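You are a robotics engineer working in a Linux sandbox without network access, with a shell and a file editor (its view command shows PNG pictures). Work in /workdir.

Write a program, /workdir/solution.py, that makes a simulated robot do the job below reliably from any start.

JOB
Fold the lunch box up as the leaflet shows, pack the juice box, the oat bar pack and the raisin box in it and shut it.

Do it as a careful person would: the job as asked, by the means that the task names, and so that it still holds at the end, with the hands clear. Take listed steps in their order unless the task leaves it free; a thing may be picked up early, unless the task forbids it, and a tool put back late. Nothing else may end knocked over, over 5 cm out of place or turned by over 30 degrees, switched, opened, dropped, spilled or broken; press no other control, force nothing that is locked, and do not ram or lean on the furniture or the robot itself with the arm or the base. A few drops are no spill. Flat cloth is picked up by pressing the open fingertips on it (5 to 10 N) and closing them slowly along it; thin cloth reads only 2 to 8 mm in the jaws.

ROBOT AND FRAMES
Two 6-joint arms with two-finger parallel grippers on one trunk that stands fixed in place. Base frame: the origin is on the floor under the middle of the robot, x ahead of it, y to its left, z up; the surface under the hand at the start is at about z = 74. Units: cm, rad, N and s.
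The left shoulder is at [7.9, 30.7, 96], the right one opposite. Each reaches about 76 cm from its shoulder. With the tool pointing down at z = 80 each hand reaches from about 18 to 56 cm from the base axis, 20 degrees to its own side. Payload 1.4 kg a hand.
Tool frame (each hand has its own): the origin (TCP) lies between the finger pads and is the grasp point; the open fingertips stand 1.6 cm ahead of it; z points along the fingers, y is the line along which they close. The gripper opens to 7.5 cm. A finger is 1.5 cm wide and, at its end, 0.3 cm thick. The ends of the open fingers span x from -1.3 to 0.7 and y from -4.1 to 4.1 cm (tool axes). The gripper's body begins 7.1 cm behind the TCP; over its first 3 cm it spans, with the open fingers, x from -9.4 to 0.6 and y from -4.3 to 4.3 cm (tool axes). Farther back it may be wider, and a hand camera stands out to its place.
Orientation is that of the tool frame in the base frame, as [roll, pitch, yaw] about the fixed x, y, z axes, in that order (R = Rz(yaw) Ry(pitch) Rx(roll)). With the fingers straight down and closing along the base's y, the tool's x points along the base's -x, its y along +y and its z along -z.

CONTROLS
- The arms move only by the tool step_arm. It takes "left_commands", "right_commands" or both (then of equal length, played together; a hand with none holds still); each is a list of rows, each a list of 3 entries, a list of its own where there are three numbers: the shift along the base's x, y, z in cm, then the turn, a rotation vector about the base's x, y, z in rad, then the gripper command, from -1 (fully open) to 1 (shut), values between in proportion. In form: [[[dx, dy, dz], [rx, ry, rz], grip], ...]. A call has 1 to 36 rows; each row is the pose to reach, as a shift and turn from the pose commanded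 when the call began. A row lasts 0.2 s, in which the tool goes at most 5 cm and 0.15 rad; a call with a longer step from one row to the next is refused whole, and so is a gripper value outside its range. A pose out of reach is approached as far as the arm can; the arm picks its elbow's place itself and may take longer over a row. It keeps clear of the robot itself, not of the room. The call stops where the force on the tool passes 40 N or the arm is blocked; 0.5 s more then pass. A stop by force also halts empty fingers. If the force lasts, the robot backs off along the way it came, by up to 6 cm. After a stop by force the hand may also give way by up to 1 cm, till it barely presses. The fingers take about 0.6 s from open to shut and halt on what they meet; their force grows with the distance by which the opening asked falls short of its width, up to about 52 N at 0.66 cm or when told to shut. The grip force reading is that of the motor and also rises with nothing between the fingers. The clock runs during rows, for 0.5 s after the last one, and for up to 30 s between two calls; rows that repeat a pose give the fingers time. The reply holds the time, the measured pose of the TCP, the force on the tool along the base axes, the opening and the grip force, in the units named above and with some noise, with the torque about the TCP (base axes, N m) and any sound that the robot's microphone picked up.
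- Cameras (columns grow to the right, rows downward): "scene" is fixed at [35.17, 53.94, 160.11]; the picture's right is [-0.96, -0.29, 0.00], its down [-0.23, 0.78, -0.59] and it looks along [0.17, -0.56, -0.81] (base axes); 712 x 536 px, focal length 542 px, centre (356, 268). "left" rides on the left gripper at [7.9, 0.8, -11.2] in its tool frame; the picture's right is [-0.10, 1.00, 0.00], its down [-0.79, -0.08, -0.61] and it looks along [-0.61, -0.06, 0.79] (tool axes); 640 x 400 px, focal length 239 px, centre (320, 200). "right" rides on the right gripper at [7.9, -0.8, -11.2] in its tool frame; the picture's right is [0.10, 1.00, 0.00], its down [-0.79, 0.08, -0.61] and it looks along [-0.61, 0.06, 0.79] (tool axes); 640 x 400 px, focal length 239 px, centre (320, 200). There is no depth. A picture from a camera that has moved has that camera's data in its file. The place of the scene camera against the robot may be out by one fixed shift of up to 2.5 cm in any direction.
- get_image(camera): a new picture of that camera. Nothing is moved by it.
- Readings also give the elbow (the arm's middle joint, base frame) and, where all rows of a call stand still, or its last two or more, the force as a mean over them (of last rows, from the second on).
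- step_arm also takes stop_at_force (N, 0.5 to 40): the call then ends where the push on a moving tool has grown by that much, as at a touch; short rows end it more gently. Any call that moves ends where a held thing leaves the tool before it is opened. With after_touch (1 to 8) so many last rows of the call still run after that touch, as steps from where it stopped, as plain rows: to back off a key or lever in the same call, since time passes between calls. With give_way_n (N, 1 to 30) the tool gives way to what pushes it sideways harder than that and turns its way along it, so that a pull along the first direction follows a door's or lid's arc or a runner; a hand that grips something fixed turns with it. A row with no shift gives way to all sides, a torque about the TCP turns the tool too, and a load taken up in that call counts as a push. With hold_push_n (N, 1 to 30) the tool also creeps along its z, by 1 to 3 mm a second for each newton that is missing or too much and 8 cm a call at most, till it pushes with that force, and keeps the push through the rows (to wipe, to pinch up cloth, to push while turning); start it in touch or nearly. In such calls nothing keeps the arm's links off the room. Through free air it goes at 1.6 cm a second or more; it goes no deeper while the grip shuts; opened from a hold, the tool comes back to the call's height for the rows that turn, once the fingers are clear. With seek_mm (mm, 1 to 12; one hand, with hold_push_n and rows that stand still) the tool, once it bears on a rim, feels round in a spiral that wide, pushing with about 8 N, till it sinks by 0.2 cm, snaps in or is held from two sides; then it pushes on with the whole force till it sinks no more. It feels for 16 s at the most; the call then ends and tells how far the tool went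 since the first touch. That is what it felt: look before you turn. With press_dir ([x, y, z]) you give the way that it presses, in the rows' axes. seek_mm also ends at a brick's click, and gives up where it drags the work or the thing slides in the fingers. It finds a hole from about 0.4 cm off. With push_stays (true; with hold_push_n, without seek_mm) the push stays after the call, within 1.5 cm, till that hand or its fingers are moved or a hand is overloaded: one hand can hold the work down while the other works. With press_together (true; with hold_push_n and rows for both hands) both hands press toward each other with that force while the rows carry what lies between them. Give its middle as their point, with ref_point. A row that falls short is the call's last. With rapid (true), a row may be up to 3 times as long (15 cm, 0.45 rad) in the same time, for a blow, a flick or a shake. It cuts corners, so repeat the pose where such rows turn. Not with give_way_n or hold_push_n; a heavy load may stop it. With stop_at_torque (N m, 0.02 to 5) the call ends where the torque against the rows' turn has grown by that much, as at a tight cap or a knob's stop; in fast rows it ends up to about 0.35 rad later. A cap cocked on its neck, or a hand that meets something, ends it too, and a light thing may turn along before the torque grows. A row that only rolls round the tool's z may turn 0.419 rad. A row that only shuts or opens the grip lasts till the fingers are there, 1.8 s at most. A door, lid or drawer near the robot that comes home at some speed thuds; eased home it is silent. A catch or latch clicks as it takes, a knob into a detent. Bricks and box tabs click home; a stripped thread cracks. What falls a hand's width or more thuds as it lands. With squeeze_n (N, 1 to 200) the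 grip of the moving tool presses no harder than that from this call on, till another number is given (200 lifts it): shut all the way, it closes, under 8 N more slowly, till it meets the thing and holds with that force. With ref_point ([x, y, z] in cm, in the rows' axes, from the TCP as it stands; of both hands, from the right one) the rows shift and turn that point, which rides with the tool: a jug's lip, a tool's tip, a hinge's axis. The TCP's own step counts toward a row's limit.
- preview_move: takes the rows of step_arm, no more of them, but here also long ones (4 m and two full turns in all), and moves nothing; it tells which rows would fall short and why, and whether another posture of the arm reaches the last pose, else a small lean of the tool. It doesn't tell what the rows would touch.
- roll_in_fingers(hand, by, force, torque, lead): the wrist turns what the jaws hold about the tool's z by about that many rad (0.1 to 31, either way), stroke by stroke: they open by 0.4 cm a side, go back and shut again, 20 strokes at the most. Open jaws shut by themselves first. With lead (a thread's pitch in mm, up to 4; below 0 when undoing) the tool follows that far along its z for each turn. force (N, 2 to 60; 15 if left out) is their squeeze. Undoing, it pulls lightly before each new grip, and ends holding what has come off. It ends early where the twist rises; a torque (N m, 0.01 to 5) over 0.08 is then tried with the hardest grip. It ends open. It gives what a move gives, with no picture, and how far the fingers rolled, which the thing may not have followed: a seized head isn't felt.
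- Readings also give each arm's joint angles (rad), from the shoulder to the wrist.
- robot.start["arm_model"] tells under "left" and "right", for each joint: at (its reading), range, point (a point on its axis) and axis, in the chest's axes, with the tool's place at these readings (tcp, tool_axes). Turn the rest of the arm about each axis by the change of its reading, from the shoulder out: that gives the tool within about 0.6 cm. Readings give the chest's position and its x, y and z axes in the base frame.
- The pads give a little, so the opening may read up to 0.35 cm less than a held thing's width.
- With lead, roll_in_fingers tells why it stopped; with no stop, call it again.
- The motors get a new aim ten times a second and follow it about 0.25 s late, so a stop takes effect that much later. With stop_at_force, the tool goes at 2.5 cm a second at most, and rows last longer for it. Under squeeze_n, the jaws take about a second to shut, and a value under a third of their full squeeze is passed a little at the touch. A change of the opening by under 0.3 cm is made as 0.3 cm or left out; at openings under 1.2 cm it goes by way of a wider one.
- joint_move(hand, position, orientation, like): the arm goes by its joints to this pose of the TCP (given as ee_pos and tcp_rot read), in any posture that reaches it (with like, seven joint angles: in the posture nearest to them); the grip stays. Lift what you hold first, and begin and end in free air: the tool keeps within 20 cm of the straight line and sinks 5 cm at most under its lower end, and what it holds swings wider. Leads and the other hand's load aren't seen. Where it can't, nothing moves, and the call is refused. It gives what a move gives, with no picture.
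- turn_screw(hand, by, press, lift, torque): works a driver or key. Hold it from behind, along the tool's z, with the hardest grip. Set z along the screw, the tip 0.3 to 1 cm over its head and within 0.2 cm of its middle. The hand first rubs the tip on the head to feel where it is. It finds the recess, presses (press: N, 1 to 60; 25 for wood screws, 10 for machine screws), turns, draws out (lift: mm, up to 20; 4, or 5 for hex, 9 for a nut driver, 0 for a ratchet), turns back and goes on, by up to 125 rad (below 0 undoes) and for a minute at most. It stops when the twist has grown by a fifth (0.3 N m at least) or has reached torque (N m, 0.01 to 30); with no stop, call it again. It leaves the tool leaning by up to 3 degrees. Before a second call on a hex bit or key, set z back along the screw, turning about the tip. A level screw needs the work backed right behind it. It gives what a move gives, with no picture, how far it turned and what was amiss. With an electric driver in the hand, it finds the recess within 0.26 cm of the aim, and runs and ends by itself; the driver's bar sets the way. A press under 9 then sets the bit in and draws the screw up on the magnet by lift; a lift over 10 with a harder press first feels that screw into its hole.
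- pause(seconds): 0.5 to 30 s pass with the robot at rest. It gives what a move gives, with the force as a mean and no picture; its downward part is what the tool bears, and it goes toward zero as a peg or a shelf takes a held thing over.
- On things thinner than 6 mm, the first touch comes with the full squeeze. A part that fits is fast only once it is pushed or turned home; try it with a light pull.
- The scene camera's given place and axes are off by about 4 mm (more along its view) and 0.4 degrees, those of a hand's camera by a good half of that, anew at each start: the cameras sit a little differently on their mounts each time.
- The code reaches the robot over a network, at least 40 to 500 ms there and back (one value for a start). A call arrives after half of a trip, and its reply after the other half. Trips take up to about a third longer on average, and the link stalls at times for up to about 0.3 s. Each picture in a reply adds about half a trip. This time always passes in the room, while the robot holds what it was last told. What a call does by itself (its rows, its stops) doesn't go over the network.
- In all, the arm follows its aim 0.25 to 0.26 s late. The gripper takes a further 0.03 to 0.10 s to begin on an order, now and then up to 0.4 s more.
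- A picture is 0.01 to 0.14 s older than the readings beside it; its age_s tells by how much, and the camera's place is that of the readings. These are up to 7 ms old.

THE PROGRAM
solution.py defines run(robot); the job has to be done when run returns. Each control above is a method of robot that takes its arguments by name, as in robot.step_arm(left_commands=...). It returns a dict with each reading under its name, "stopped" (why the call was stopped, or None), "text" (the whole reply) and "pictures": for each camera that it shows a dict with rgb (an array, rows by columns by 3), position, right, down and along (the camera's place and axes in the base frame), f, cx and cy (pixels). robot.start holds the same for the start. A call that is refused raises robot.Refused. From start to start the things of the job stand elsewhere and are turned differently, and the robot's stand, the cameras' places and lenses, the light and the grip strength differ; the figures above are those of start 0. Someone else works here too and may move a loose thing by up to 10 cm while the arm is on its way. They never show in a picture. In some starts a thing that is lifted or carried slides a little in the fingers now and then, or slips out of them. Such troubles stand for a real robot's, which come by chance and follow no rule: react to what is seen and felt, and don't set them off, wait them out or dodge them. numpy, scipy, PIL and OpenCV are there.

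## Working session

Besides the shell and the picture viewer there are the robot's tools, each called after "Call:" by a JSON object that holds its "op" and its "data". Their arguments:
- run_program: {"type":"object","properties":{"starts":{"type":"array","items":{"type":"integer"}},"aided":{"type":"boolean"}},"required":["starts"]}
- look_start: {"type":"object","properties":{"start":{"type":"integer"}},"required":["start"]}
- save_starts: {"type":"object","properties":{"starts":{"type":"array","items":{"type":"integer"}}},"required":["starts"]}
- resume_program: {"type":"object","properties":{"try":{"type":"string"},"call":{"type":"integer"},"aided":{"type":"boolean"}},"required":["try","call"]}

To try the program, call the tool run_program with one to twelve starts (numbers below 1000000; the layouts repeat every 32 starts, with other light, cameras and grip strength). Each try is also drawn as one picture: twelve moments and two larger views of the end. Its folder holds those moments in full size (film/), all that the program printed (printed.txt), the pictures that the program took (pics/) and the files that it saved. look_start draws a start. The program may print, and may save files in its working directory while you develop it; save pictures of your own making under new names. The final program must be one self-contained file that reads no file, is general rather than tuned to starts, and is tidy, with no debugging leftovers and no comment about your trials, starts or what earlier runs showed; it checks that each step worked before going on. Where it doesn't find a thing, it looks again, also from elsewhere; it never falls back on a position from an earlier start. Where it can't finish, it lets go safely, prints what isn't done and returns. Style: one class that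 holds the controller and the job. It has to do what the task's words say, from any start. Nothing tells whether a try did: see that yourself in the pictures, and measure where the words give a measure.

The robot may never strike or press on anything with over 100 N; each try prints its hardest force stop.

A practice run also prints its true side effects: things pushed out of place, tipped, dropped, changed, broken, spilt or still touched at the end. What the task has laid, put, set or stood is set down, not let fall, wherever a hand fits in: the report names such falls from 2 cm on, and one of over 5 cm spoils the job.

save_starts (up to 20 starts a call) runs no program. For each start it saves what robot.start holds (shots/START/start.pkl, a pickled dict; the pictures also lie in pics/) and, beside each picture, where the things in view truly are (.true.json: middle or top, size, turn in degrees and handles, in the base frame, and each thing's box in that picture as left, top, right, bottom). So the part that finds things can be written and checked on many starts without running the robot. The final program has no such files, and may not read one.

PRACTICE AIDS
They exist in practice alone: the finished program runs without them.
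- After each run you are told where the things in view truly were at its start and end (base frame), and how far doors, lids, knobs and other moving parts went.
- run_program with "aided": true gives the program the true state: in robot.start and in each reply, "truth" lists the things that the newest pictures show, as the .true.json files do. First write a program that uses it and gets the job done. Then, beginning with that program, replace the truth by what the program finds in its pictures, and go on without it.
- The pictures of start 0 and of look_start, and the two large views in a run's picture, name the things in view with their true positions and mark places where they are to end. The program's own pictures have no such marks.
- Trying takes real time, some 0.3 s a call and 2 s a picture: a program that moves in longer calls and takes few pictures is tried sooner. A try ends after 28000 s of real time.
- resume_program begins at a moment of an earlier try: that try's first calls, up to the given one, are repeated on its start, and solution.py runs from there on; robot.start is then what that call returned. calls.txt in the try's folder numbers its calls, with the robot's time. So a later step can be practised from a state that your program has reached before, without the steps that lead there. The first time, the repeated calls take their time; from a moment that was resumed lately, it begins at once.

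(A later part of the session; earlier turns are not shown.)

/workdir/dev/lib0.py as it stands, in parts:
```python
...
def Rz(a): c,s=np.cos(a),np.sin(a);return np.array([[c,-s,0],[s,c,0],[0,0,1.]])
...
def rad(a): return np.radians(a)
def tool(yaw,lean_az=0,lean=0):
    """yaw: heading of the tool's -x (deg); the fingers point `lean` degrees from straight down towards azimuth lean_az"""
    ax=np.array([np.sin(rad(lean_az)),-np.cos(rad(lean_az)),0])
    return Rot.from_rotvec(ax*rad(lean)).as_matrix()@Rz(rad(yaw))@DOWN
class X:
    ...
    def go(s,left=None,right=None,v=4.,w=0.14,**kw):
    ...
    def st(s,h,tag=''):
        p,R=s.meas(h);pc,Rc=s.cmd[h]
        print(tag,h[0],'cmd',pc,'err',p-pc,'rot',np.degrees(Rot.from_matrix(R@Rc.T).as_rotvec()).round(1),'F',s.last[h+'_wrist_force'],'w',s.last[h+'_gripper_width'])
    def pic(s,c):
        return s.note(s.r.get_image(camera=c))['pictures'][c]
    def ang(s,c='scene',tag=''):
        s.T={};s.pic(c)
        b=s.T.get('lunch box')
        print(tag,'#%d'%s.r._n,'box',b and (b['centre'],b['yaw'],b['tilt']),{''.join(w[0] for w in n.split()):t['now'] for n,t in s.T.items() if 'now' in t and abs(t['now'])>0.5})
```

View /workdir/dev/v.png

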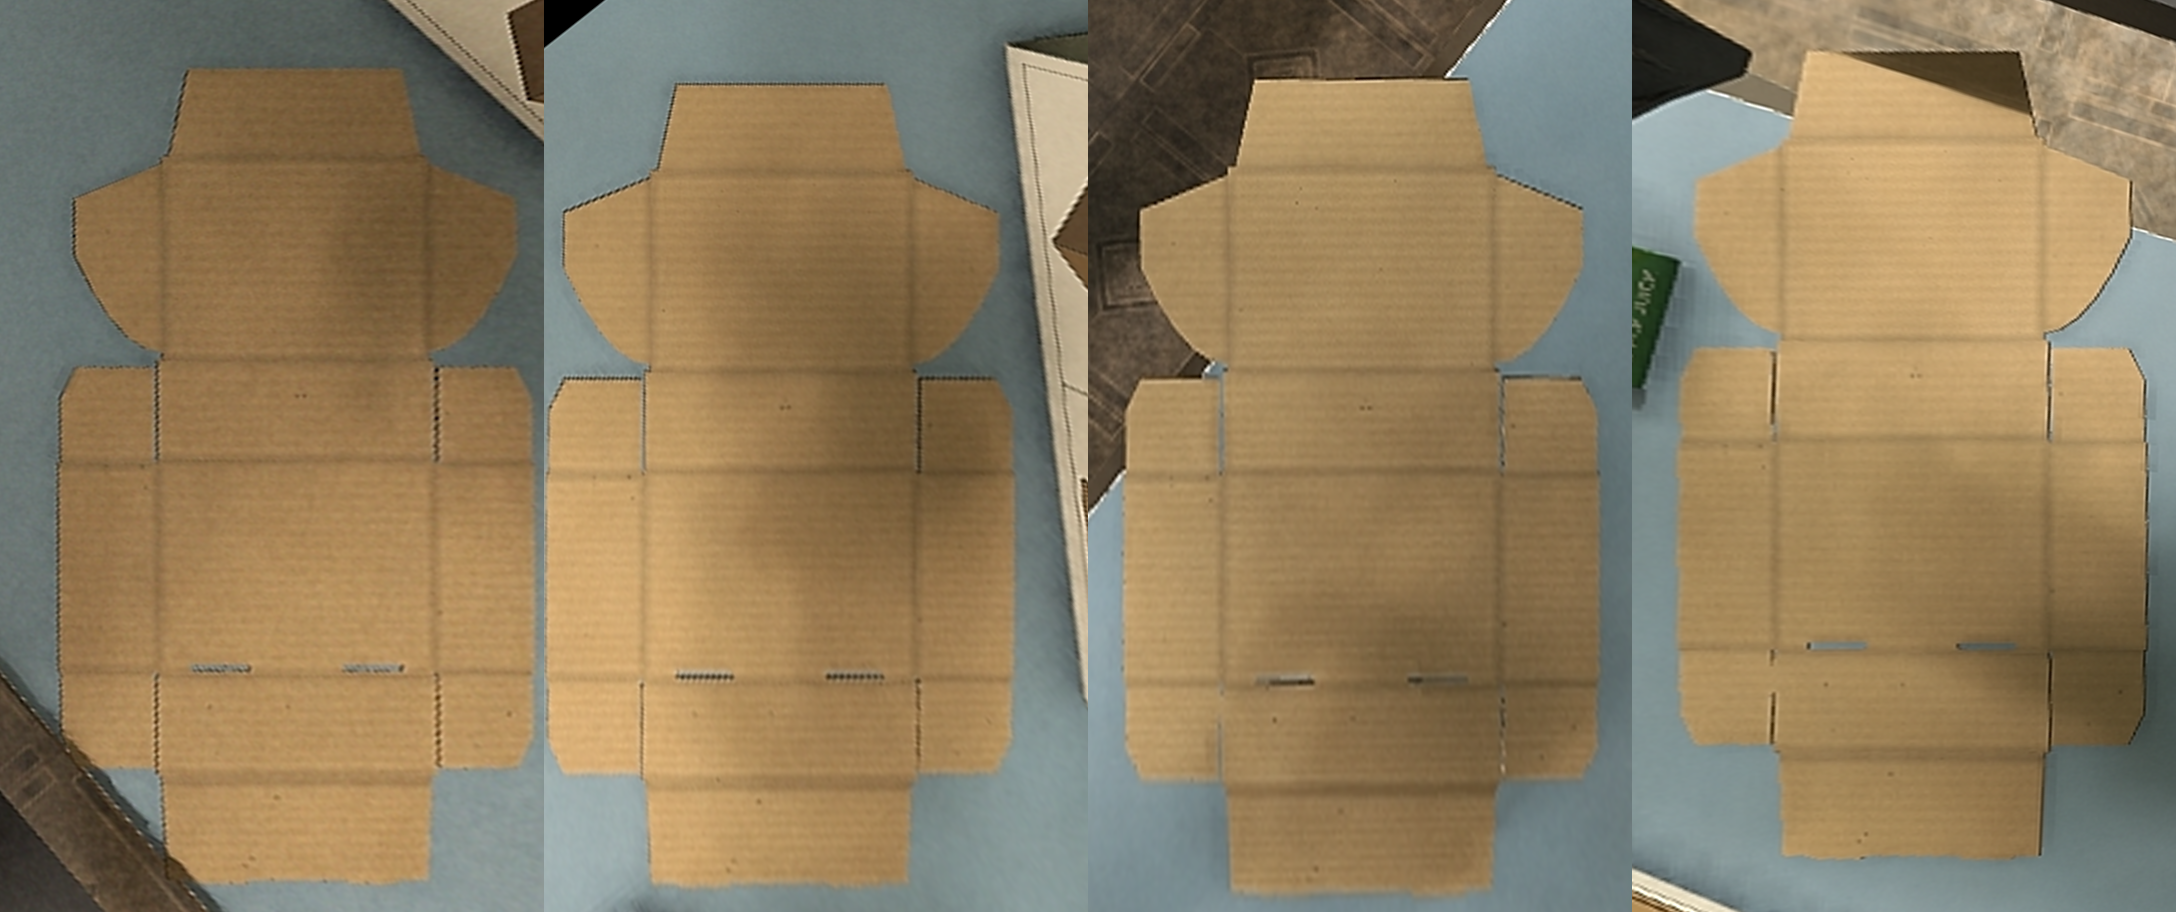

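```bash
cd /workdir; cat >> dev/lib0.py <<'E'
    def frame(s):
        b=s.T['lunch box'];s.c=np.array(b['centre'][:2]+[74.]);s.yaw=b['yaw'];s.Rb=Rz(rad(s.yaw))
    def B(s,u,v,w): return s.c+s.Rb@[u,v,w]
    def tl(s,yaw,az=0,lean=0): return tool(s.yaw+yaw,s.yaw+az,lean)
def tip(p,R,y=0,x=-0.3): return np.array(p)-R@[x,y,1.6]
E
cat > dev/e2.py <<'E'
def run(robot):
    x=X(robot);x.frame()
    Rr=x.tl(-45,20,25);Rl=x.tl(-90)
    x.go(left=[(tip(x.B(17,0,8),Rl),Rl,1)],right=[(tip(x.B(-5,0,8),Rr),Rr,1)]);x.st('left');x.st('right')
    x.go(left=[(tip(x.B(17,0,1.5),Rl),)],right=[(tip(x.B(-5,0,1.5),Rr),)]);x.st('left');x.st('right')
    x.go(left=[(tip(x.B(17,0,-.5),Rl),)],right=[(tip(x.B(-5,0,-2),Rr),)],v=1);x.st('left');x.st('right');x.ang('left')
    x.go(left=[(tip(x.B(14,0,-.4),Rl),)],v=.5);x.st('left');x.ang('left')
    def arc(a,r=5.4): return (tip(x.B(8.6+r*np.cos(rad(a)),0,r*np.sin(rad(a))-.4),Rl),)
    x.go(left=[arc(a) for a in (5,10,15,20)],v=.5);x.st('left');x.ang('left')
    x.go(left=[arc(a) for a in (25,30,35,40,45)],v=.5);x.st('left');x.ang('left');x.ang()
    x.go(left=[(tip(x.B(8.6,0,3.5),Rl),)],v=.5);x.st('left');x.ang('left')
    x.go(left=[(tip(x.B(16,0,3.5),Rl),)],v=1);x.st('left');x.ang('left');x.ang()
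E
./mk e2
```

```text
(no output)
```

Call:
{"op": "run_program", "data": {"starts": [17], "aided": true}}

```text
start 17: the program ran to its end; ended at 20 s after 16 calls; force stops 0; side effects: lunch box left side is still touched; picture: runs/006_start17/film.png
truly, at the start (base frame, cm): lunch box middle [50.1, 2.6, 74.1], turned 108.0 degrees; juice box middle [41.8, -19.0, 75.5], turned 1.0 degrees; lunch box inside top [50.0, 2.5, 74.2], turned 108.0 degrees; oat bar pack middle [53.0, -31.1, 74.9], turned 130.0 degrees; raisin box middle [35.8, -27.6, 75.0], turned -145.0 degrees; lunch box right lid wing middle [28.2, 6.6, 74.1], turned to 0.0 degrees (shut 90.0, open 0.0); lunch box lid middle [31.8, -3.3, 74.1], turned to -0.0 degrees (shut 90.0, open 0.0); lunch box lid flap middle [23.2, -6.1, 74.1], turned to -0.0 degrees (shut 90.0, open 0.0); lunch box right back ear middle [37.6, 10.8, 74.1], turned to 0.0 degrees (shut 90.0, open 0.0); lunch box back wall middle [40.8, -0.4, 74.1], turned to -0.0 degrees (shut 90.0, open 0.0); lunch box left lid wing middle [34.7, -13.5, 74.1], turned to 0.0 degrees (shut 90.0, open 0.0); lunch box left back ear middle [44.8, -11.4, 74.1], turned to 0.0 degrees (shut 90.0, open 0.0); lunch box right side middle [46.5, 13.7, 74.1], turned to -0.0 degrees (shut 90.0, open 0.0); lunch box left side middle [53.7, -8.6, 74.1], turned to -0.0 degrees (shut 90.0, open 0.0); lunch box right front ear middle [55.5, 16.6, 74.1], turned to -0.0 degrees (shut 90.0, open 0.0); lunch box front wall middle [59.5, 5.6, 74.1], turned to -0.0 degrees (shut 90.0, open 0.0)
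truly, at the end (base frame, cm): lunch box middle [50.3, 2.1, 74.1], turned 107.0 degrees; juice box middle [41.8, -19.0, 75.5], turned 1.0 degrees; lunch box inside top [50.2, 2.0, 74.2], turned 107.0 degrees; oat bar pack middle [53.0, -31.1, 74.9], turned 130.0 degrees; lunch box left back ear middle [44.7, -11.9, 74.1], turned to 0.0 degrees (shut 90.0, open 0.0); lunch box left side middle [53.7, -9.1, 74.1], turned to 0.0 degrees (shut 90.0, open 0.0); lunch box right side middle [46.8, 13.2, 74.1], turned to 0.0 degrees (shut 90.0, open 0.0); lunch box back wall middle [40.9, -0.8, 74.1], turned to 0.0 degrees (shut 90.0, open 0.0); lunch box right back ear middle [37.8, 10.4, 74.1], turned to 0.0 degrees (shut 90.0, open 0.0); lunch box right front ear middle [55.8, 16.0, 74.1], turned to 0.0 degrees (shut 90.0, open 0.0); lunch box left lid wing middle [34.6, -13.8, 74.1], turned to 0.0 degrees (shut 90.0, open 0.0); lunch box left front ear middle [62.7, -6.3, 74.1], turned to 0.0 degrees (shut 90.0, open 0.0); lunch box lid middle [31.9, -3.6, 74.1], turned to -0.0 degrees (shut 90.0, open 0.0); lunch box front wall middle [59.7, 4.9, 74.1], turned to -0.0 degrees (shut 90.0, open 0.0); lunch box right lid wing middle [28.4, 6.4, 74.1], turned to 0.0 degrees (shut 90.0, open 0.0); lunch box wall top middle [62.8, 5.9, 74.1], turned to -0.0 degrees (shut 90.0, open 0.0)
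truly, parts that move: lunch box right lid wing turns from 90 (shut) to 0 (open) degrees: 0 at the start, 0 to 0 on the way, 0 at the end; lunch box lid turns from 90 (shut) to 0 (open) degrees: -0 at the start, -0 to -0 on the way, -0 at the end; lunch box lid flap turns from 90 (shut) to 0 (open) degrees: -0 at the start, -0 to -0 on the way, -0 at the end; lunch box right back ear turns from 90 (shut) to 0 (open) degrees: 0 at the start, 0 to 0 on the way, 0 at the end; lunch box back wall turns from 90 (shut) to 0 (open) degrees: -0 at the start, -0 to -0 on the way, 0 at the end; lunch box left lid wing turns from 90 (shut) to 0 (open) degrees: 0 at the start, 0 to 0 on the way, 0 at the end; lunch box left back ear turns from 90 (shut) to 0 (open) degrees: 0 at the start, 0 to 0 on the way, 0 at the end; lunch box right side turns from 90 (shut) to 0 (open) degrees: -0 at the start, -0 to -0 on the way, 0 at the end
  IK! right [51.92 -2.95 83.4 ] [ 0.45  1.39  0.24  1.61  1.14 -0.67] -6.2
   {'right hand out of reach, approached as far as the arm can': 'row 8 (row 8: joint 4 at its end (1 is at the shoulder); short by 3.0 cm and 0.105 rad)'}
 l cmd [44.56 18.68 83.6 ] err [-0.29  0.23 -0.02] rot [ 0.2 -0.2  0.3] F [-0.9, 1.4, 0.2] w 0.0
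 r cmd [51.92 -2.95 83.4 ] err [-4.35 -4.79  2.41] rot [ -4.6  -2.2 -12.5] F [-6.0, -3.4, -1.4] w 0.83
  IK! right [51.92 -2.95 80.15] [ 0.45  1.44  0.24  1.56  1.14 -0.67] -5.7
 l cmd [44.56 18.68 77.1 ] err [-0.05  0.21  0.28] rot [ 0.2 -0.2  0.1] F [1.8, -1.5, 0.8] w 0.0
 r cmd [51.92 -2.95 76.9 ] err [-4.39 -4.76  2.48] rot [ -5.   -1.2 -12.4] F [-3.7, -1.1, 0.3] w 0.0
  IK! right [51.92 -2.95 76.02] [ 0.45  1.51  0.24  1.49  1.14 -0.67] -5.3
 l cmd [44.56 18.68 75.1 ] err [0.09 0.07 0.55] rot [ 0.2 -0.2  0.1] F [-0.9, 1.1, 2.1] w 0.0
 r cmd [51.92 -2.95 73.4 ] err [-4.46 -4.78  2.48] rot [ -4.9  -1.2 -12.3] F [1.4, 0.9, 0.5] w 0.0
 #5 box ([50.1, 2.6, 74.1], 108.0, 0) {}
 l cmd [45.49 15.82 75.2 ] err [-0.33  1.13  0.46] rot [ 1.9  0.9 -0.2] F [-2.4, 2.6, 1.4] w 0.0
 #7 box ([50.1, 2.6, 74.1], 108.0, 0) {}
 l cmd [45.59 15.51 77.05] err [-0.15  0.4  -0.51] rot [ 0.9  0.4 -0.3] F [0.5, 0.3, -1.4] w 0.0
 #9 box ([50.3, 2.1, 74.1], 107.0, 0) {}
 l cmd [45.98 14.32 79.02] err [-0.08  0.3  -0.32] rot [ 0.8  0.1 -0.3] F [-1.6, 0.1, -0.1] w 0.0
 #11 box ([50.3, 2.1, 74.1], 107.0, 0) {}
 #12 box ([50.3, 2.1, 74.1], 107.0, 0) {}
 l cmd [47.16 10.69 79.1 ] err [0.19 0.29 0.13] rot [ 0.6 -0.5 -0.3] F [-1.6, 1.6, 0.0] w 0.0
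 #14 box ([50.3, 2.0, 74.1], 107.0, 0) {}
 l cmd [44.87 17.72 79.1 ] err [-0.11  0.12 -0.24] rot [ 0.8  0.3 -0.1] F [1.8, -0.3, -0.3] w 0.0
 #16 box ([50.3, 2.1, 74.1], 107.0, 0) {}
 #17 box ([50.3, 2.1, 74.1], 107.0, 0) {}
```

```bash
cd /workdir; cat > dev/top.py <<'E'
import json,pickle,numpy as np,cv2
poses=pickle.load(open('dev/poses.pkl','rb'))
out=[];S=2.6
for s in range(32):
    D=pickle.load(open(f'shots/{s}/start.pkl','rb'))
    d=D['pictures']['scene']
    v,u=np.meshgrid(np.arange(55,-45,-1/S),np.arange(90,5,-1/S))
    P=np.stack([u,v,74.15+0*u],-1)-d['position']
    z=P@d['along'];im=cv2.remap(d['rgb'],(d['cx']+d['f']*(P@d['right'])/z-.5).astype('f'),(d['cy']+d['f']*(P@d['down'])/z-.5).astype('f'),cv2.INTER_LINEAR)
    px=lambda x,y:(int((55-y)*S),int((90-x)*S))
    for sy in(30,-30): cv2.circle(im,px(6,sy),int(49*S),(255,0,0),1)
    for xx in(20,30,40): cv2.line(im,px(xx,2),px(xx,-2),(255,255,0),1)
    cv2.putText(im,str(s),(4,16),0,.6,(255,255,0),2)
    out.append(im)
cv2.imwrite('dev/v.png',np.vstack([np.hstack(out[i:i+8]) for i in range(0,32,8)])[...,::-1])
E
python3 dev/top.py
```

```text
(no output)
```

View /workdir/dev/v.png

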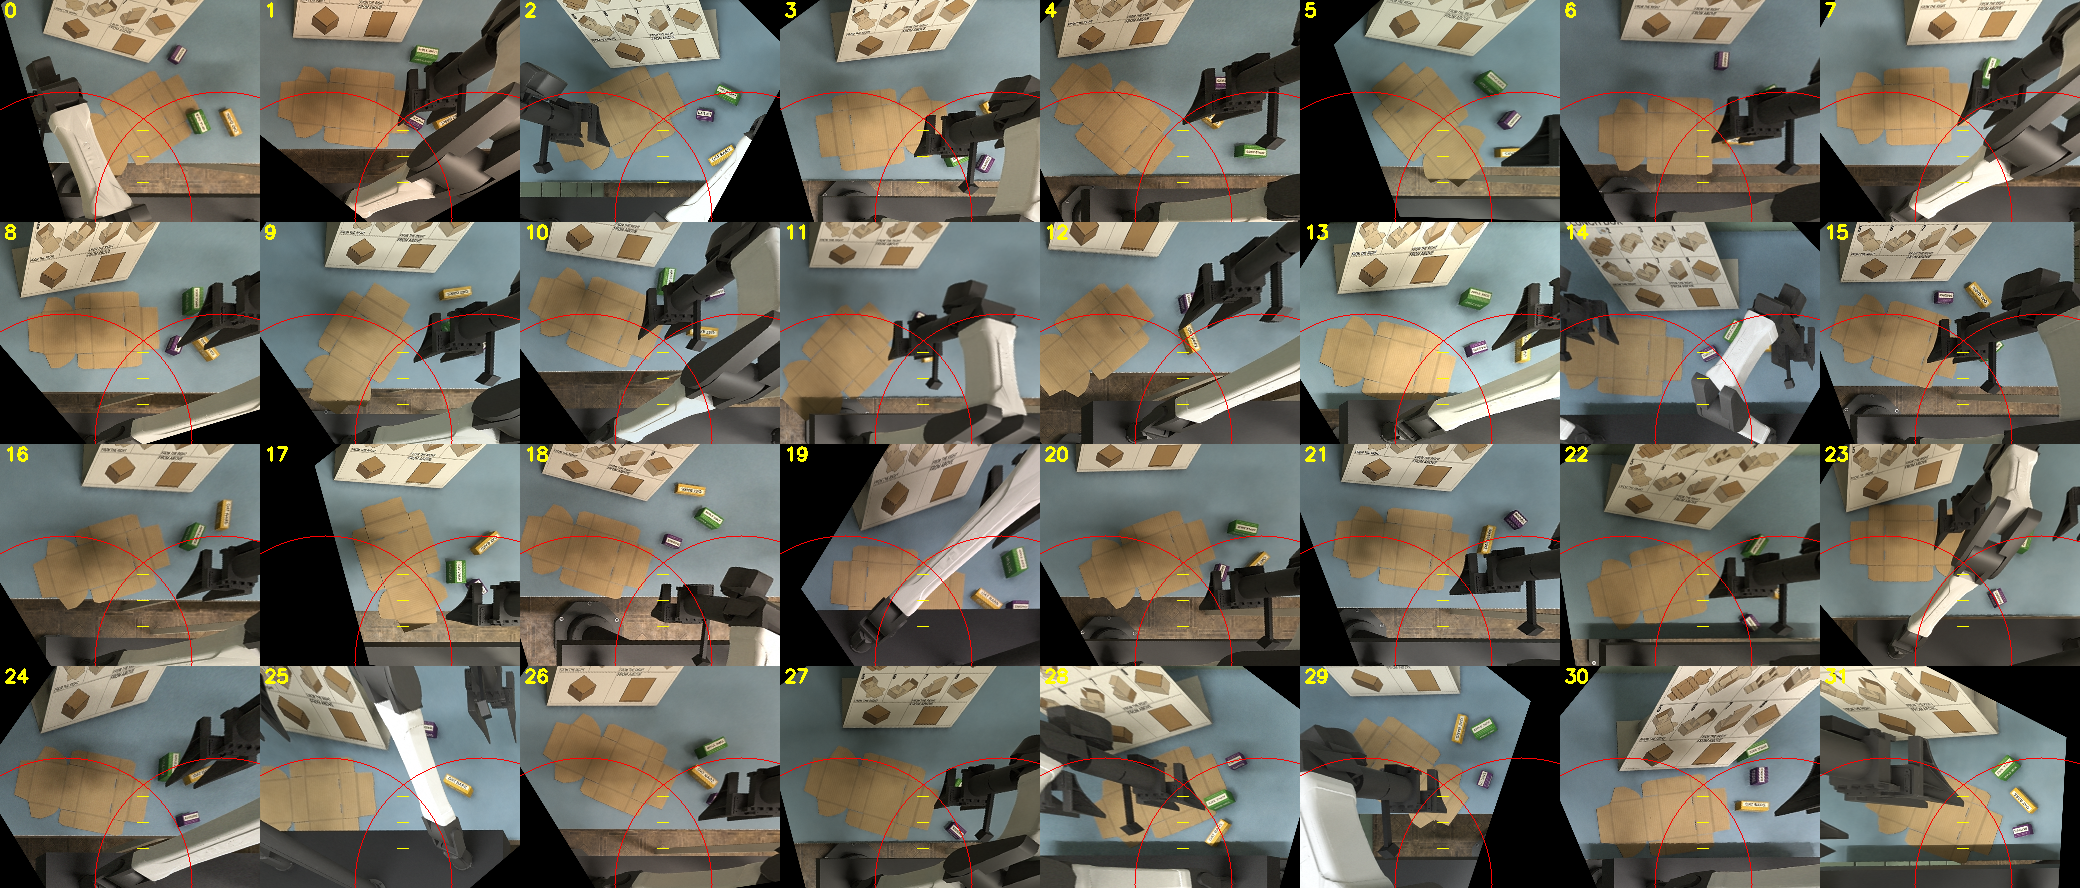

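```bash
cd /workdir; cat > dev/e2.py <<'E'
def run(robot):
    x=X(robot);x.frame()
    Rr=tool(10,35,25);Rl=x.tl(-90)
    H=(-5,4)
    x.go(left=[(tip(x.B(17,0,8),Rl),Rl,1)],right=[(tip(x.B(*H,8),Rr),Rr,1)]);x.st('left');x.st('right')
    x.go(left=[(tip(x.B(17,0,1.5),Rl),)],right=[(tip(x.B(*H,1.5),Rr),)]);x.st('left');x.st('right')
    x.go(left=[(tip(x.B(17,0,-.5),Rl),)],right=[(tip(x.B(*H,-3),Rr),)],v=1);x.st('left');x.st('right');x.ang('left')
    x.go(left=[(tip(x.B(13.5,0,-.3),Rl),)],v=.5);x.st('left');x.ang('left')
    def arc(a,r=4.9): return (tip(x.B(8.6+r*np.cos(rad(a)),0,r*np.sin(rad(a))-.3),Rl),)
    x.go(left=[arc(a) for a in (5,10,15,20)],v=.5);x.st('left');x.ang('left')
    x.go(left=[arc(a) for a in (25,30,35,40,45)],v=.5);x.st('left');x.ang('left');x.ang()
    x.go(left=[(tip(x.B(8.6,0,3.5),Rl),)],v=.5);x.st('left');x.ang('left')
    x.go(left=[(tip(x.B(16,0,3.5),Rl),)],v=1);x.st('left');x.ang('left');x.ang()
E
./mk e2
```

```text
(no output)
```

Call:
{"op": "run_program", "data": {"starts": [17], "aided": true}}

```text
start 17: the program ran to its end; ended at 20 s after 16 calls; force stops 0; side effects: lunch box is still touched; picture: runs/007_start17/film.png
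truly, at the start (base frame, cm): lunch box middle [50.1, 2.6, 74.1], turned 108.0 degrees; juice box middle [41.8, -19.0, 75.5], turned 1.0 degrees; lunch box inside top [50.0, 2.5, 74.2], turned 108.0 degrees; oat bar pack middle [53.0, -31.1, 74.9], turned 130.0 degrees; raisin box middle [35.8, -27.6, 75.0], turned -145.0 degrees; lunch box right lid wing middle [28.2, 6.6, 74.1], turned to 0.0 degrees (shut 90.0, open 0.0); lunch box lid middle [31.8, -3.3, 74.1], turned to -0.0 degrees (shut 90.0, open 0.0); lunch box lid flap middle [23.2, -6.1, 74.1], turned to -0.0 degrees (shut 90.0, open 0.0); lunch box right back ear middle [37.6, 10.8, 74.1], turned to 0.0 degrees (shut 90.0, open 0.0); lunch box back wall middle [40.8, -0.4, 74.1], turned to -0.0 degrees (shut 90.0, open 0.0); lunch box left lid wing middle [34.7, -13.5, 74.1], turned to 0.0 degrees (shut 90.0, open 0.0); lunch box left back ear middle [44.8, -11.4, 74.1], turned to 0.0 degrees (shut 90.0, open 0.0); lunch box right side middle [46.5, 13.7, 74.1], turned to -0.0 degrees (shut 90.0, open 0.0); lunch box left side middle [53.7, -8.6, 74.1], turned to -0.0 degrees (shut 90.0, open 0.0); lunch box right front ear middle [55.5, 16.6, 74.1], turned to -0.0 degrees (shut 90.0, open 0.0); lunch box front wall middle [59.5, 5.6, 74.1], turned to -0.0 degrees (shut 90.0, open 0.0)
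truly, at the end (base frame, cm): lunch box middle [51.5, 3.5, 74.1], turned 109.0 degrees; juice box middle [41.8, -19.0, 75.5], turned 1.0 degrees; lunch box inside top [51.4, 3.5, 74.2], turned 109.0 degrees; lunch box right side middle [47.8, 14.4, 75.4], turned to 24.5 degrees (shut 90.0, open 0.0); lunch box left back ear middle [46.3, -10.5, 74.1], turned to 0.1 degrees (shut 90.0, open 0.0); lunch box back wall middle [42.2, 0.4, 74.1], turned to 0.1 degrees (shut 90.0, open 0.0); lunch box left side middle [55.2, -7.5, 74.1], turned to 0.1 degrees (shut 90.0, open 0.0); lunch box right back ear middle [38.9, 11.3, 75.4], turned to 0.1 degrees (shut 90.0, open 0.0); lunch box right front ear middle [56.7, 17.4, 75.4], turned to -0.0 degrees (shut 90.0, open 0.0); lunch box left lid wing middle [36.3, -12.8, 74.1], turned to 0.0 degrees (shut 90.0, open 0.0); lunch box lid middle [33.2, -2.7, 74.1], turned to -0.1 degrees (shut 90.0, open 0.0); lunch box left front ear middle [64.1, -4.5, 74.1], turned to -0.0 degrees (shut 90.0, open 0.0); lunch box front wall middle [60.8, 6.7, 74.1], turned to 0.1 degrees (shut 90.0, open 0.0); lunch box wall top middle [63.9, 7.8, 74.1], turned to -0.0 degrees (shut 90.0, open 0.0); lunch box right lid wing middle [29.5, 7.2, 74.1], turned to 0.0 degrees (shut 90.0, open 0.0); lunch box inner wall middle [67.0, 8.8, 74.1], turned to -0.0 degrees (shut 90.0, open 0.0)
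truly, parts that move: lunch box right lid wing turns from 90 (shut) to 0 (open) degrees: 0 at the start, 0 to 0 on the way, 0 at the end; lunch box lid turns from 90 (shut) to 0 (open) degrees: -0 at the start, -0.1 to -0 on the way, -0.1 at the end; lunch box lid flap turns from 90 (shut) to 0 (open) degrees: -0 at the start, -0 to -0 on the way, -0 at the end; lunch box right back ear turns from 90 (shut) to 0 (open) degrees: 0 at the start, 0 to 0.2 on the way, 0.1 at the end; lunch box back wall turns from 90 (shut) to 0 (open) degrees: -0 at the start, -0 to 0.1 on the way, 0.1 at the end; lunch box left lid wing turns from 90 (shut) to 0 (open) degrees: 0 at the start, 0 to 0 on the way, 0 at the end; lunch box left back ear turns from 90 (shut) to 0 (open) degrees: 0 at the start, 0 to 0.1 on the way, 0.1 at the end; lunch box right side turns from 90 (shut) to 0 (open) degrees: -0 at the start, -0 to 52.7 on the way, 24.5 at the end
 l cmd [44.56 18.68 83.6 ] err [-0.27  0.21  0.  ] rot [ 0.2 -0.2  0.2] F [-0.9, 1.4, 0.2] w 0.0
 r cmd [47.01 -3.82 83.34] err [-0.25 -0.3   0.39] rot [0.1 0.1 0. ] F [-4.7, -3.8, -0.4] w 0.0
 l cmd [44.56 18.68 77.1 ] err [0.02 0.22 0.31] rot [ 0.1 -0.4  0.1] F [0.8, -1.3, 1.4] w 0.0
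 r cmd [47.01 -3.82 76.84] err [ 0.24 -0.13  0.37] rot [ 0.2 -0.1 -0.1] F [0.1, 0.5, 0.7] w 0.0
 l cmd [44.56 18.68 75.1 ] err [0.02 0.09 0.54] rot [ 0.2 -0.4  0. ] F [-0.7, -0.3, 1.3] w 0.0
 r cmd [47.01 -3.82 72.34] err [1.37 0.86 3.65] rot [ 2.3 -3.1  0.2] F [-4.2, -2.6, 12.0] w 0.0
 #5 box ([51.4, 3.5, 74.1], 109.0, 0) {}
 l cmd [45.64 15.35 75.3 ] err [-0.56  1.71  0.35] rot [ 2.4  1.3 -0.2] F [-3.6, 5.4, 1.7] w 0.0
 #7 box ([51.4, 3.6, 74.1], 109.0, 0) {}
 l cmd [45.73 15.07 76.98] err [-0.63  1.94 -0.66] rot [ 3.2  1.8 -0.2] F [-5.1, 3.8, -0.2] w 0.0
 #9 box ([51.4, 3.6, 74.1], 109.0, 0) {'rs': 5.9}
 l cmd [46.09 13.98 78.76] err [-0.81  2.47 -0.64] rot [ 4.3  2.2 -0.4] F [-4.2, 7.2, -0.1] w 0.0
 #11 box ([51.4, 3.6, 74.1], 109.0, 0) {'rs': 23.1}
 #12 box ([51.4, 3.6, 74.1], 109.0, 0) {'rs': 23.1}
 l cmd [47.16 10.69 79.1 ] err [-1.22  3.81  1.45] rot [ 6.4  3.3 -0.8] F [-2.8, 7.6, 5.8] w 0.0
 #14 box ([51.5, 3.5, 74.1], 109.0, 0) {'rs': 52.7}
 l cmd [44.87 17.72 79.1 ] err [-0.13  0.17 -0.17] rot [0.9 0.2 0. ] F [2.3, -1.2, -1.4] w 0.0
 #16 box ([51.5, 3.5, 74.1], 109.0, 0) {'rs': 24.5}
 #17 box ([51.5, 3.5, 74.1], 109.0, 0) {'rs': 24.5}
```

```bash
cd /workdir; cat > dev/e3.py <<'E'
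def run(robot):
    x=X(robot);x.ang('left');x.frame()
    Rl=x.tl(-90)
    def arc(a,r=5.8,dz=-1.5): return (tip(x.B(8.6+.4+r*np.cos(rad(a)),0,r*np.sin(rad(a))+dz),Rl),)
    x.go(left=[(tip(x.B(16,0,1),Rl),Rl,1)]+[arc(a) for a in range(25,95,5)],v=1);x.st('left');x.ang('left')
    x.go(left=[(tip(x.B(14,0,4),Rl),)],v=1);x.ang('left')
    for a in(105,120,135,150):
        x.go(left=[(tip(x.B(9,0,4.5),Rl),)]+[(tip(x.B(9+4.5*np.cos(rad(b)),0,4.5*np.sin(rad(b))),Rl),) for b in range(90,a+1,5)],v=1);x.st('left');x.ang('left')
        x.go(left=[(tip(x.B(13,0,4.5),Rl),)],v=1);x.ang('left')
        if a==120:
            robot.pause(seconds=10);x.ang('left','after 10 s')
            x.ang()
    x.ang()
E
./mk e3
```

```text
(no output)
```

Call:
{"op": "resume_program", "data": {"try": "007_start17", "call": 15, "aided": true}}

```text
start 17: the program ran to its end; ended at 68 s after 25 calls; force stops 0; side effects: lunch box is still touched; picture: runs/008_start17/film.png
truly, at the start (base frame, cm): lunch box middle [50.1, 2.6, 74.1], turned 108.0 degrees; juice box middle [41.8, -19.0, 75.5], turned 1.0 degrees; lunch box inside top [50.0, 2.5, 74.2], turned 108.0 degrees; oat bar pack middle [53.0, -31.1, 74.9], turned 130.0 degrees; raisin box middle [35.8, -27.6, 75.0], turned -145.0 degrees; lunch box right lid wing middle [28.2, 6.6, 74.1], turned to 0.0 degrees (shut 90.0, open 0.0); lunch box lid middle [31.8, -3.3, 74.1], turned to -0.0 degrees (shut 90.0, open 0.0); lunch box lid flap middle [23.2, -6.1, 74.1], turned to -0.0 degrees (shut 90.0, open 0.0); lunch box right back ear middle [37.6, 10.8, 74.1], turned to 0.0 degrees (shut 90.0, open 0.0); lunch box back wall middle [40.8, -0.4, 74.1], turned to -0.0 degrees (shut 90.0,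 open 0.0); lunch box left lid wing middle [34.7, -13.5, 74.1], turned to 0.0 degrees (shut 90.0, open 0.0); lunch box left back ear middle [44.8, -11.4, 74.1], turned to 0.0 degrees (shut 90.0, open 0.0); lunch box right side middle [46.5, 13.7, 74.1], turned to -0.0 degrees (shut 90.0, open 0.0); lunch box left side middle [53.7, -8.6, 74.1], turned to -0.0 degrees (shut 90.0, open 0.0); lunch box right front ear middle [55.5, 16.6, 74.1], turned to -0.0 degrees (shut 90.0, open 0.0); lunch box front wall middle [59.5, 5.6, 74.1], turned to -0.0 degrees (shut 90.0, open 0.0)
truly, at the end (base frame, cm): lunch box middle [51.7, 3.7, 74.1], turned 109.0 degrees; juice box middle [41.8, -19.0, 75.5], turned 1.0 degrees; lunch box inside top [51.6, 3.6, 74.2], turned 109.0 degrees; lunch box right side middle [48.7, 12.6, 77.1], turned to 75.5 degrees (shut 90.0, open 0.0); lunch box left back ear middle [46.5, -10.4, 74.1], turned to 0.1 degrees (shut 90.0, open 0.0); lunch box back wall middle [42.4, 0.5, 74.1], turned to 0.1 degrees (shut 90.0, open 0.0); lunch box left side middle [55.4, -7.4, 74.1], turned to 0.1 degrees (shut 90.0, open 0.0); lunch box right back ear middle [39.8, 9.6, 77.1], turned to -1.2 degrees (shut 90.0, open 0.0); lunch box right front ear middle [57.6, 15.6, 77.1], turned to -1.2 degrees (shut 90.0, open 0.0); lunch box left lid wing middle [36.5, -12.6, 74.1], turned to 0.0 degrees (shut 90.0, open 0.0); lunch box lid middle [33.4, -2.5, 74.1], turned to -0.1 degrees (shut 90.0, open 0.0); lunch box left front ear middle [64.3, -4.4, 74.1], turned to -0.0 degrees (shut 90.0, open 0.0); lunch box front wall middle [61.0, 6.8, 74.1], turned to 0.0 degrees (shut 90.0, open 0.0); lunch box wall top middle [64.2, 7.9, 74.1], turned to -0.0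 degrees (shut 90.0, open 0.0); lunch box right lid wing middle [29.7, 7.4, 74.1], turned to 0.0 degrees (shut 90.0, open 0.0); lunch box inner wall middle [67.3, 8.9, 74.1], turned to -0.0 degrees (shut 90.0, open 0.0)
truly, parts that move: lunch box right lid wing turns from 90 (shut) to 0 (open) degrees: 0 at the start, 0 to 0 on the way, 0 at the end; lunch box lid turns from 90 (shut) to 0 (open) degrees: -0 at the start, -0.1 to -0 on the way, -0.1 at the end; lunch box lid flap turns from 90 (shut) to 0 (open) degrees: -0 at the start, -0 to -0 on the way, -0 at the end; lunch box right back ear turns from 90 (shut) to 0 (open) degrees: 0 at the start, -1.6 to 0.2 on the way, -1.2 at the end; lunch box back wall turns from 90 (shut) to 0 (open) degrees: -0 at the start, -0 to 0.1 on the way, 0.1 at the end; lunch box left lid wing turns from 90 (shut) to 0 (open) degrees: 0 at the start, 0 to 0 on the way, 0 at the end; lunch box left back ear turns from 90 (shut) to 0 (open) degrees: 0 at the start, 0 to 0.1 on the way, 0.1 at the end; lunch box right side turns from 90 (shut) to 0 (open) degrees: -0 at the start, -0 to 138.2 on the way, 75.5 at the end
 #2 box ([51.5, 3.5, 74.1], 109.0, 0) {'rs': 24.5}
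 l cmd [48.29 11.91 79.9 ] err [-0.06  0.6   0.82] rot [ 0.5 -0.3 -0.1] F [-4.8, 3.5, 2.8] w 0.0
 #4 box ([51.5, 3.6, 74.1], 109.0, 0) {'rs': 85.4}
 #6 box ([51.5, 3.6, 74.1], 109.0, 0) {'rs': 42.5}
 l cmd [48.67 10.81 79.95] err [-0.29  0.63  0.67] rot [ 0.8  0.3 -0.2] F [0.2, 0.7, 0.8] w 0.0
 #8 box ([51.5, 3.6, 74.1], 109.0, 0) {'rs': 95.7}
 #10 box ([51.5, 3.6, 74.1], 109.0, 0) {'rs': 52.0}
 l cmd [49.02  9.78 79.5 ] err [-0.18  0.53  0.63] rot [ 0.3  0.2 -0.1] F [-3.8, 2.1, 1.0] w 0.0
 #12 box ([51.6, 3.6, 74.1], 109.0, 0) {'rs': 110.1}
 #14 box ([51.6, 3.6, 74.1], 109.0, 0) {'rs': 56.9}
after 10 s #16 box ([51.6, 3.6, 74.1], 109.0, 0) {'rs': 56.8}
 #17 box ([51.6, 3.6, 74.1], 109.0, 0) {'rs': 56.8}
 l cmd [49.32  8.9  78.78] err [-0.02  0.34  0.72] rot [ 0.1 -0.1 -0.1] F [-3.1, 2.3, 1.6] w 0.0
 #19 box ([51.6, 3.7, 74.1], 109.0, 0) {'rs': 127.2}
 #21 box ([51.7, 3.7, 74.1], 109.0, 0) {'rs': 66.6}
 l cmd [49.56  8.23 77.85] err [0.   0.49 1.01] rot [ 0.1 -0.1 -0. ] F [-7.6, 4.5, 2.0] w 0.0
 #23 box ([51.7, 3.7, 74.1], 109.0, 0) {'rs': 138.2, 'rbe': -1.6, 'rfe': -1.6}
 #25 box ([51.7, 3.7, 74.1], 109.0, 0) {'rs': 75.5, 'rbe': -1.2, 'rfe': -1.2}
 #26 box ([51.7, 3.7, 74.1], 109.0, 0) {'rs': 75.5, 'rbe': -1.2, 'rfe': -1.2}
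```

```bash
cd /workdir; cat > dev/e3.py <<'E'
def run(robot):
    x=X(robot);x.ang('left');x.frame()
    Rl=x.tl(-90)
    def arc(a,r=4.8): return [(tip(x.B(8.6+r*np.cos(rad(b))+.3*np.sin(rad(b)),0,r*np.sin(rad(b))-.3),Rl),) for b in list(range(90,a,6))+[a]]
    def back(a): return arc(a)[::-1]+[(tip(x.B(13,0,4.5),Rl),)]
    x.go(left=[(tip(x.B(13,0,4.5),Rl),Rl,1)]+arc(145),v=1);x.st('left');x.ang('left')
    robot.pause(seconds=20);x.ang('left')
    x.go(left=back(145),v=1);x.ang('left','after hold')
    for a in(160,172,190):
        x.go(left=arc(a),v=1);x.st('left');x.ang('left')
        x.go(left=back(a),v=1);x.ang('left')
    x.ang()
    robot.pause(seconds=30);x.ang('left')
E
./mk e3
```

```text
(no output)
```

Call:
{"op": "resume_program", "data": {"try": "008_start17", "call": 30, "aided": true}}

```text
start 17: the program ran to its end; ended at 146 s after 22 calls; force stops 0; side effects: lunch box is still touched; picture: runs/009_start17/film.png
truly, at the start (base frame, cm): lunch box middle [50.1, 2.6, 74.1], turned 108.0 degrees; juice box middle [41.8, -19.0, 75.5], turned 1.0 degrees; lunch box inside top [50.0, 2.5, 74.2], turned 108.0 degrees; oat bar pack middle [53.0, -31.1, 74.9], turned 130.0 degrees; raisin box middle [35.8, -27.6, 75.0], turned -145.0 degrees; lunch box right lid wing middle [28.2, 6.6, 74.1], turned to 0.0 degrees (shut 90.0, open 0.0); lunch box lid middle [31.8, -3.3, 74.1], turned to -0.0 degrees (shut 90.0, open 0.0); lunch box lid flap middle [23.2, -6.1, 74.1], turned to -0.0 degrees (shut 90.0, open 0.0); lunch box right back ear middle [37.6, 10.8, 74.1], turned to 0.0 degrees (shut 90.0, open 0.0); lunch box back wall middle [40.8, -0.4, 74.1], turned to -0.0 degrees (shut 90.0, open 0.0); lunch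 box left lid wing middle [34.7, -13.5, 74.1], turned to 0.0 degrees (shut 90.0, open 0.0); lunch box left back ear middle [44.8, -11.4, 74.1], turned to 0.0 degrees (shut 90.0, open 0.0); lunch box right side middle [46.5, 13.7, 74.1], turned to -0.0 degrees (shut 90.0, open 0.0); lunch box left side middle [53.7, -8.6, 74.1], turned to -0.0 degrees (shut 90.0, open 0.0); lunch box right front ear middle [55.5, 16.6, 74.1], turned to -0.0 degrees (shut 90.0, open 0.0); lunch box front wall middle [59.5, 5.6, 74.1], turned to -0.0 degrees (shut 90.0, open 0.0)
truly, at the end (base frame, cm): lunch box middle [51.9, 3.8, 74.1], turned 109.0 degrees; juice box middle [41.8, -19.0, 75.5], turned 1.0 degrees; lunch box inside top [51.8, 3.8, 74.2], turned 109.0 degrees; lunch box right side middle [49.1, 12.0, 77.2], turned to 89.4 degrees (shut 90.0, open 0.0); lunch box left back ear middle [46.7, -10.3, 74.1], turned to 0.1 degrees (shut 90.0, open 0.0); lunch box back wall middle [42.6, 0.7, 74.1], turned to 0.1 degrees (shut 90.0, open 0.0); lunch box left side middle [55.6, -7.3, 74.1], turned to 0.2 degrees (shut 90.0, open 0.0); lunch box right back ear middle [40.0, 9.8, 77.2], turned to -15.8 degrees (shut 90.0, open 0.0); lunch box right front ear middle [57.7, 15.7, 77.2], turned to -15.8 degrees (shut 90.0, open 0.0); lunch box left lid wing middle [36.6, -12.5, 74.1], turned to 0.0 degrees (shut 90.0, open 0.0); lunch box lid middle [33.6, -2.3, 74.1], turned to -0.1 degrees (shut 90.0, open 0.0); lunch box left front ear middle [64.5, -4.3, 74.1], turned to -0.0 degrees (shut 90.0, open 0.0); lunch box front wall middle [61.2, 6.9, 74.1], turned to -0.0 degrees (shut 90.0, open 0.0); lunch box wall top middle [64.3, 8.0, 74.1], turned to -0.0 degrees (shut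 90.0, open 0.0); lunch box right lid wing middle [29.9, 7.5, 74.1], turned to -0.0 degrees (shut 90.0, open 0.0); lunch box inner wall middle [67.5, 9.0, 74.1], turned to -0.0 degrees (shut 90.0, open 0.0)
truly, parts that move: lunch box right lid wing turns from 90 (shut) to 0 (open) degrees: 0 at the start, 0 to 0 on the way, -0 at the end; lunch box lid turns from 90 (shut) to 0 (open) degrees: -0 at the start, -0.1 to -0 on the way, -0.1 at the end; lunch box lid flap turns from 90 (shut) to 0 (open) degrees: -0 at the start, -0 to -0 on the way, -0 at the end; lunch box right back ear turns from 90 (shut) to 0 (open) degrees: 0 at the start, -32.7 to 0.1 on the way, -15.8 at the end; lunch box back wall turns from 90 (shut) to 0 (open) degrees: -0 at the start, -0 to 0.1 on the way, 0.1 at the end; lunch box left lid wing turns from 90 (shut) to 0 (open) degrees: 0 at the start, 0 to 0 on the way, 0 at the end; lunch box left back ear turns from 90 (shut) to 0 (open) degrees: 0 at the start, 0 to 0.1 on the way, 0.1 at the end; lunch box right side turns from 90 (shut) to 0 (open) degrees: -0 at the start, -0 to 151.9 on the way, 89.4 at the end
 #2 box ([51.6, 3.6, 74.1], 109.0, 0) {'rs': 56.8}
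 l cmd [49.74  8.08 78.05] err [-0.22  0.41  0.97] rot [-0.5  0.4 -0.5] F [-3.0, 3.0, 2.6] w 0.0
 #4 box ([51.6, 3.7, 74.1], 109.0, 0) {'rs': 138.1, 'rbe': -1.4, 'rfe': -1.5}
 #6 box ([51.7, 3.7, 74.1], 109.0, 0) {'rs': 138.6, 'rbe': -2.3, 'rfe': -2.3}
after hold #8 box ([51.7, 3.7, 74.1], 109.0, 0) {'rs': 82.4, 'rbe': -1.2, 'rfe': -1.2}
 l cmd [49.95  7.47 76.94] err [-0.26  0.81  1.78] rot [-0.3  0.6 -0.5] F [-3.1, 3.4, 3.6] w 0.0
 #10 box ([51.7, 3.7, 74.1], 109.0, 0) {'rs': 142.7, 'rbe': -9.1, 'rfe': -9.2}
 #12 box ([51.7, 3.7, 74.1], 109.0, 0) {'rs': 84.0, 'rbe': -1.2, 'rfe': -1.2}
 l cmd [50.05  7.18 75.97] err [-0.31  0.89  2.42] rot [-0.3  0.7 -0.5] F [-3.2, 3.7, 5.6] w 0.0
 #14 box ([51.7, 3.7, 74.1], 109.0, 0) {'rs': 146.9, 'rbe': -19.0, 'rfe': -19.0}
 #16 box ([51.8, 3.7, 74.1], 109.0, 0) {'rs': 86.2, 'rbe': -6.8, 'rfe': -6.8}
 l cmd [50.07  7.11 74.47] err [-0.24  0.83  3.5 ] rot [-0.5  0.6 -0.5] F [-4.8, 3.0, 8.1] w 0.0
 #18 box ([51.8, 3.7, 74.1], 109.0, 0) {'rs': 151.9, 'rbe': -32.7, 'rfe': -32.8}
 #20 box ([51.8, 3.7, 74.1], 109.0, 0) {'rs': 89.4, 'rbe': -15.8, 'rfe': -15.9}
 #21 box ([51.8, 3.7, 74.1], 109.0, 0) {'rs': 89.4, 'rbe': -15.8, 'rfe': -15.9}
 #23 box ([51.9, 3.8, 74.1], 109.0, 0) {'rs': 89.4, 'rbe': -15.8, 'rfe': -15.8}
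```

```bash
cd /workdir; cat runs/008_start17/calls.txt | tail -30
```

```text
11 13.7 s get_image
12 16.1 s step_arm
13 16.4 s get_image
14 19.1 s step_arm
15 19.5 s get_image
16 20.0 s get_image
17 24.6 s step_arm
18 25.0 s get_image
19 27.2 s step_arm
20 27.6 s get_image
21 30.5 s step_arm
22 30.9 s get_image
23 33.0 s step_arm
24 33.4 s get_image
25 36.8 s step_arm
26 37.1 s get_image
27 39.5 s step_arm
28 39.9 s get_image
29 50.9 s pause
30 51.2 s get_image
31 51.7 s get_image
32 55.7 s step_arm
33 56.0 s get_image
34 58.6 s step_arm
35 58.9 s get_image
36 63.8 s step_arm
37 64.0 s get_image
38 66.8 s step_arm
39 67.1 s get_image
40 67.7 s get_image
```

```bash
cd /workdir
cat > dev/e4.py <<'E'
def run(robot):
    x=X(robot)
    Rr=tool(90,90,62)
    x.go(left=[([32,6,90],tool(0),-1)],right=[([32,-25,95],Rr,1),([34,-11,93],Rr,1)]);x.st('left');x.st('right');x.pic('right');x.pic('left')
    x.go(left=[([32,6,90],tool(-90),1)]);x.st('left');x.pic('right');x.pic('left')
    x.go(left=[([32,6,90],tool(-90),-1)]);x.st('left');x.pic('right')
    x.go(left=[([32,6,90],tool(-45),-1)]);x.st('left');x.pic('right')
E
./mk e4
```

```text
(no output)
```

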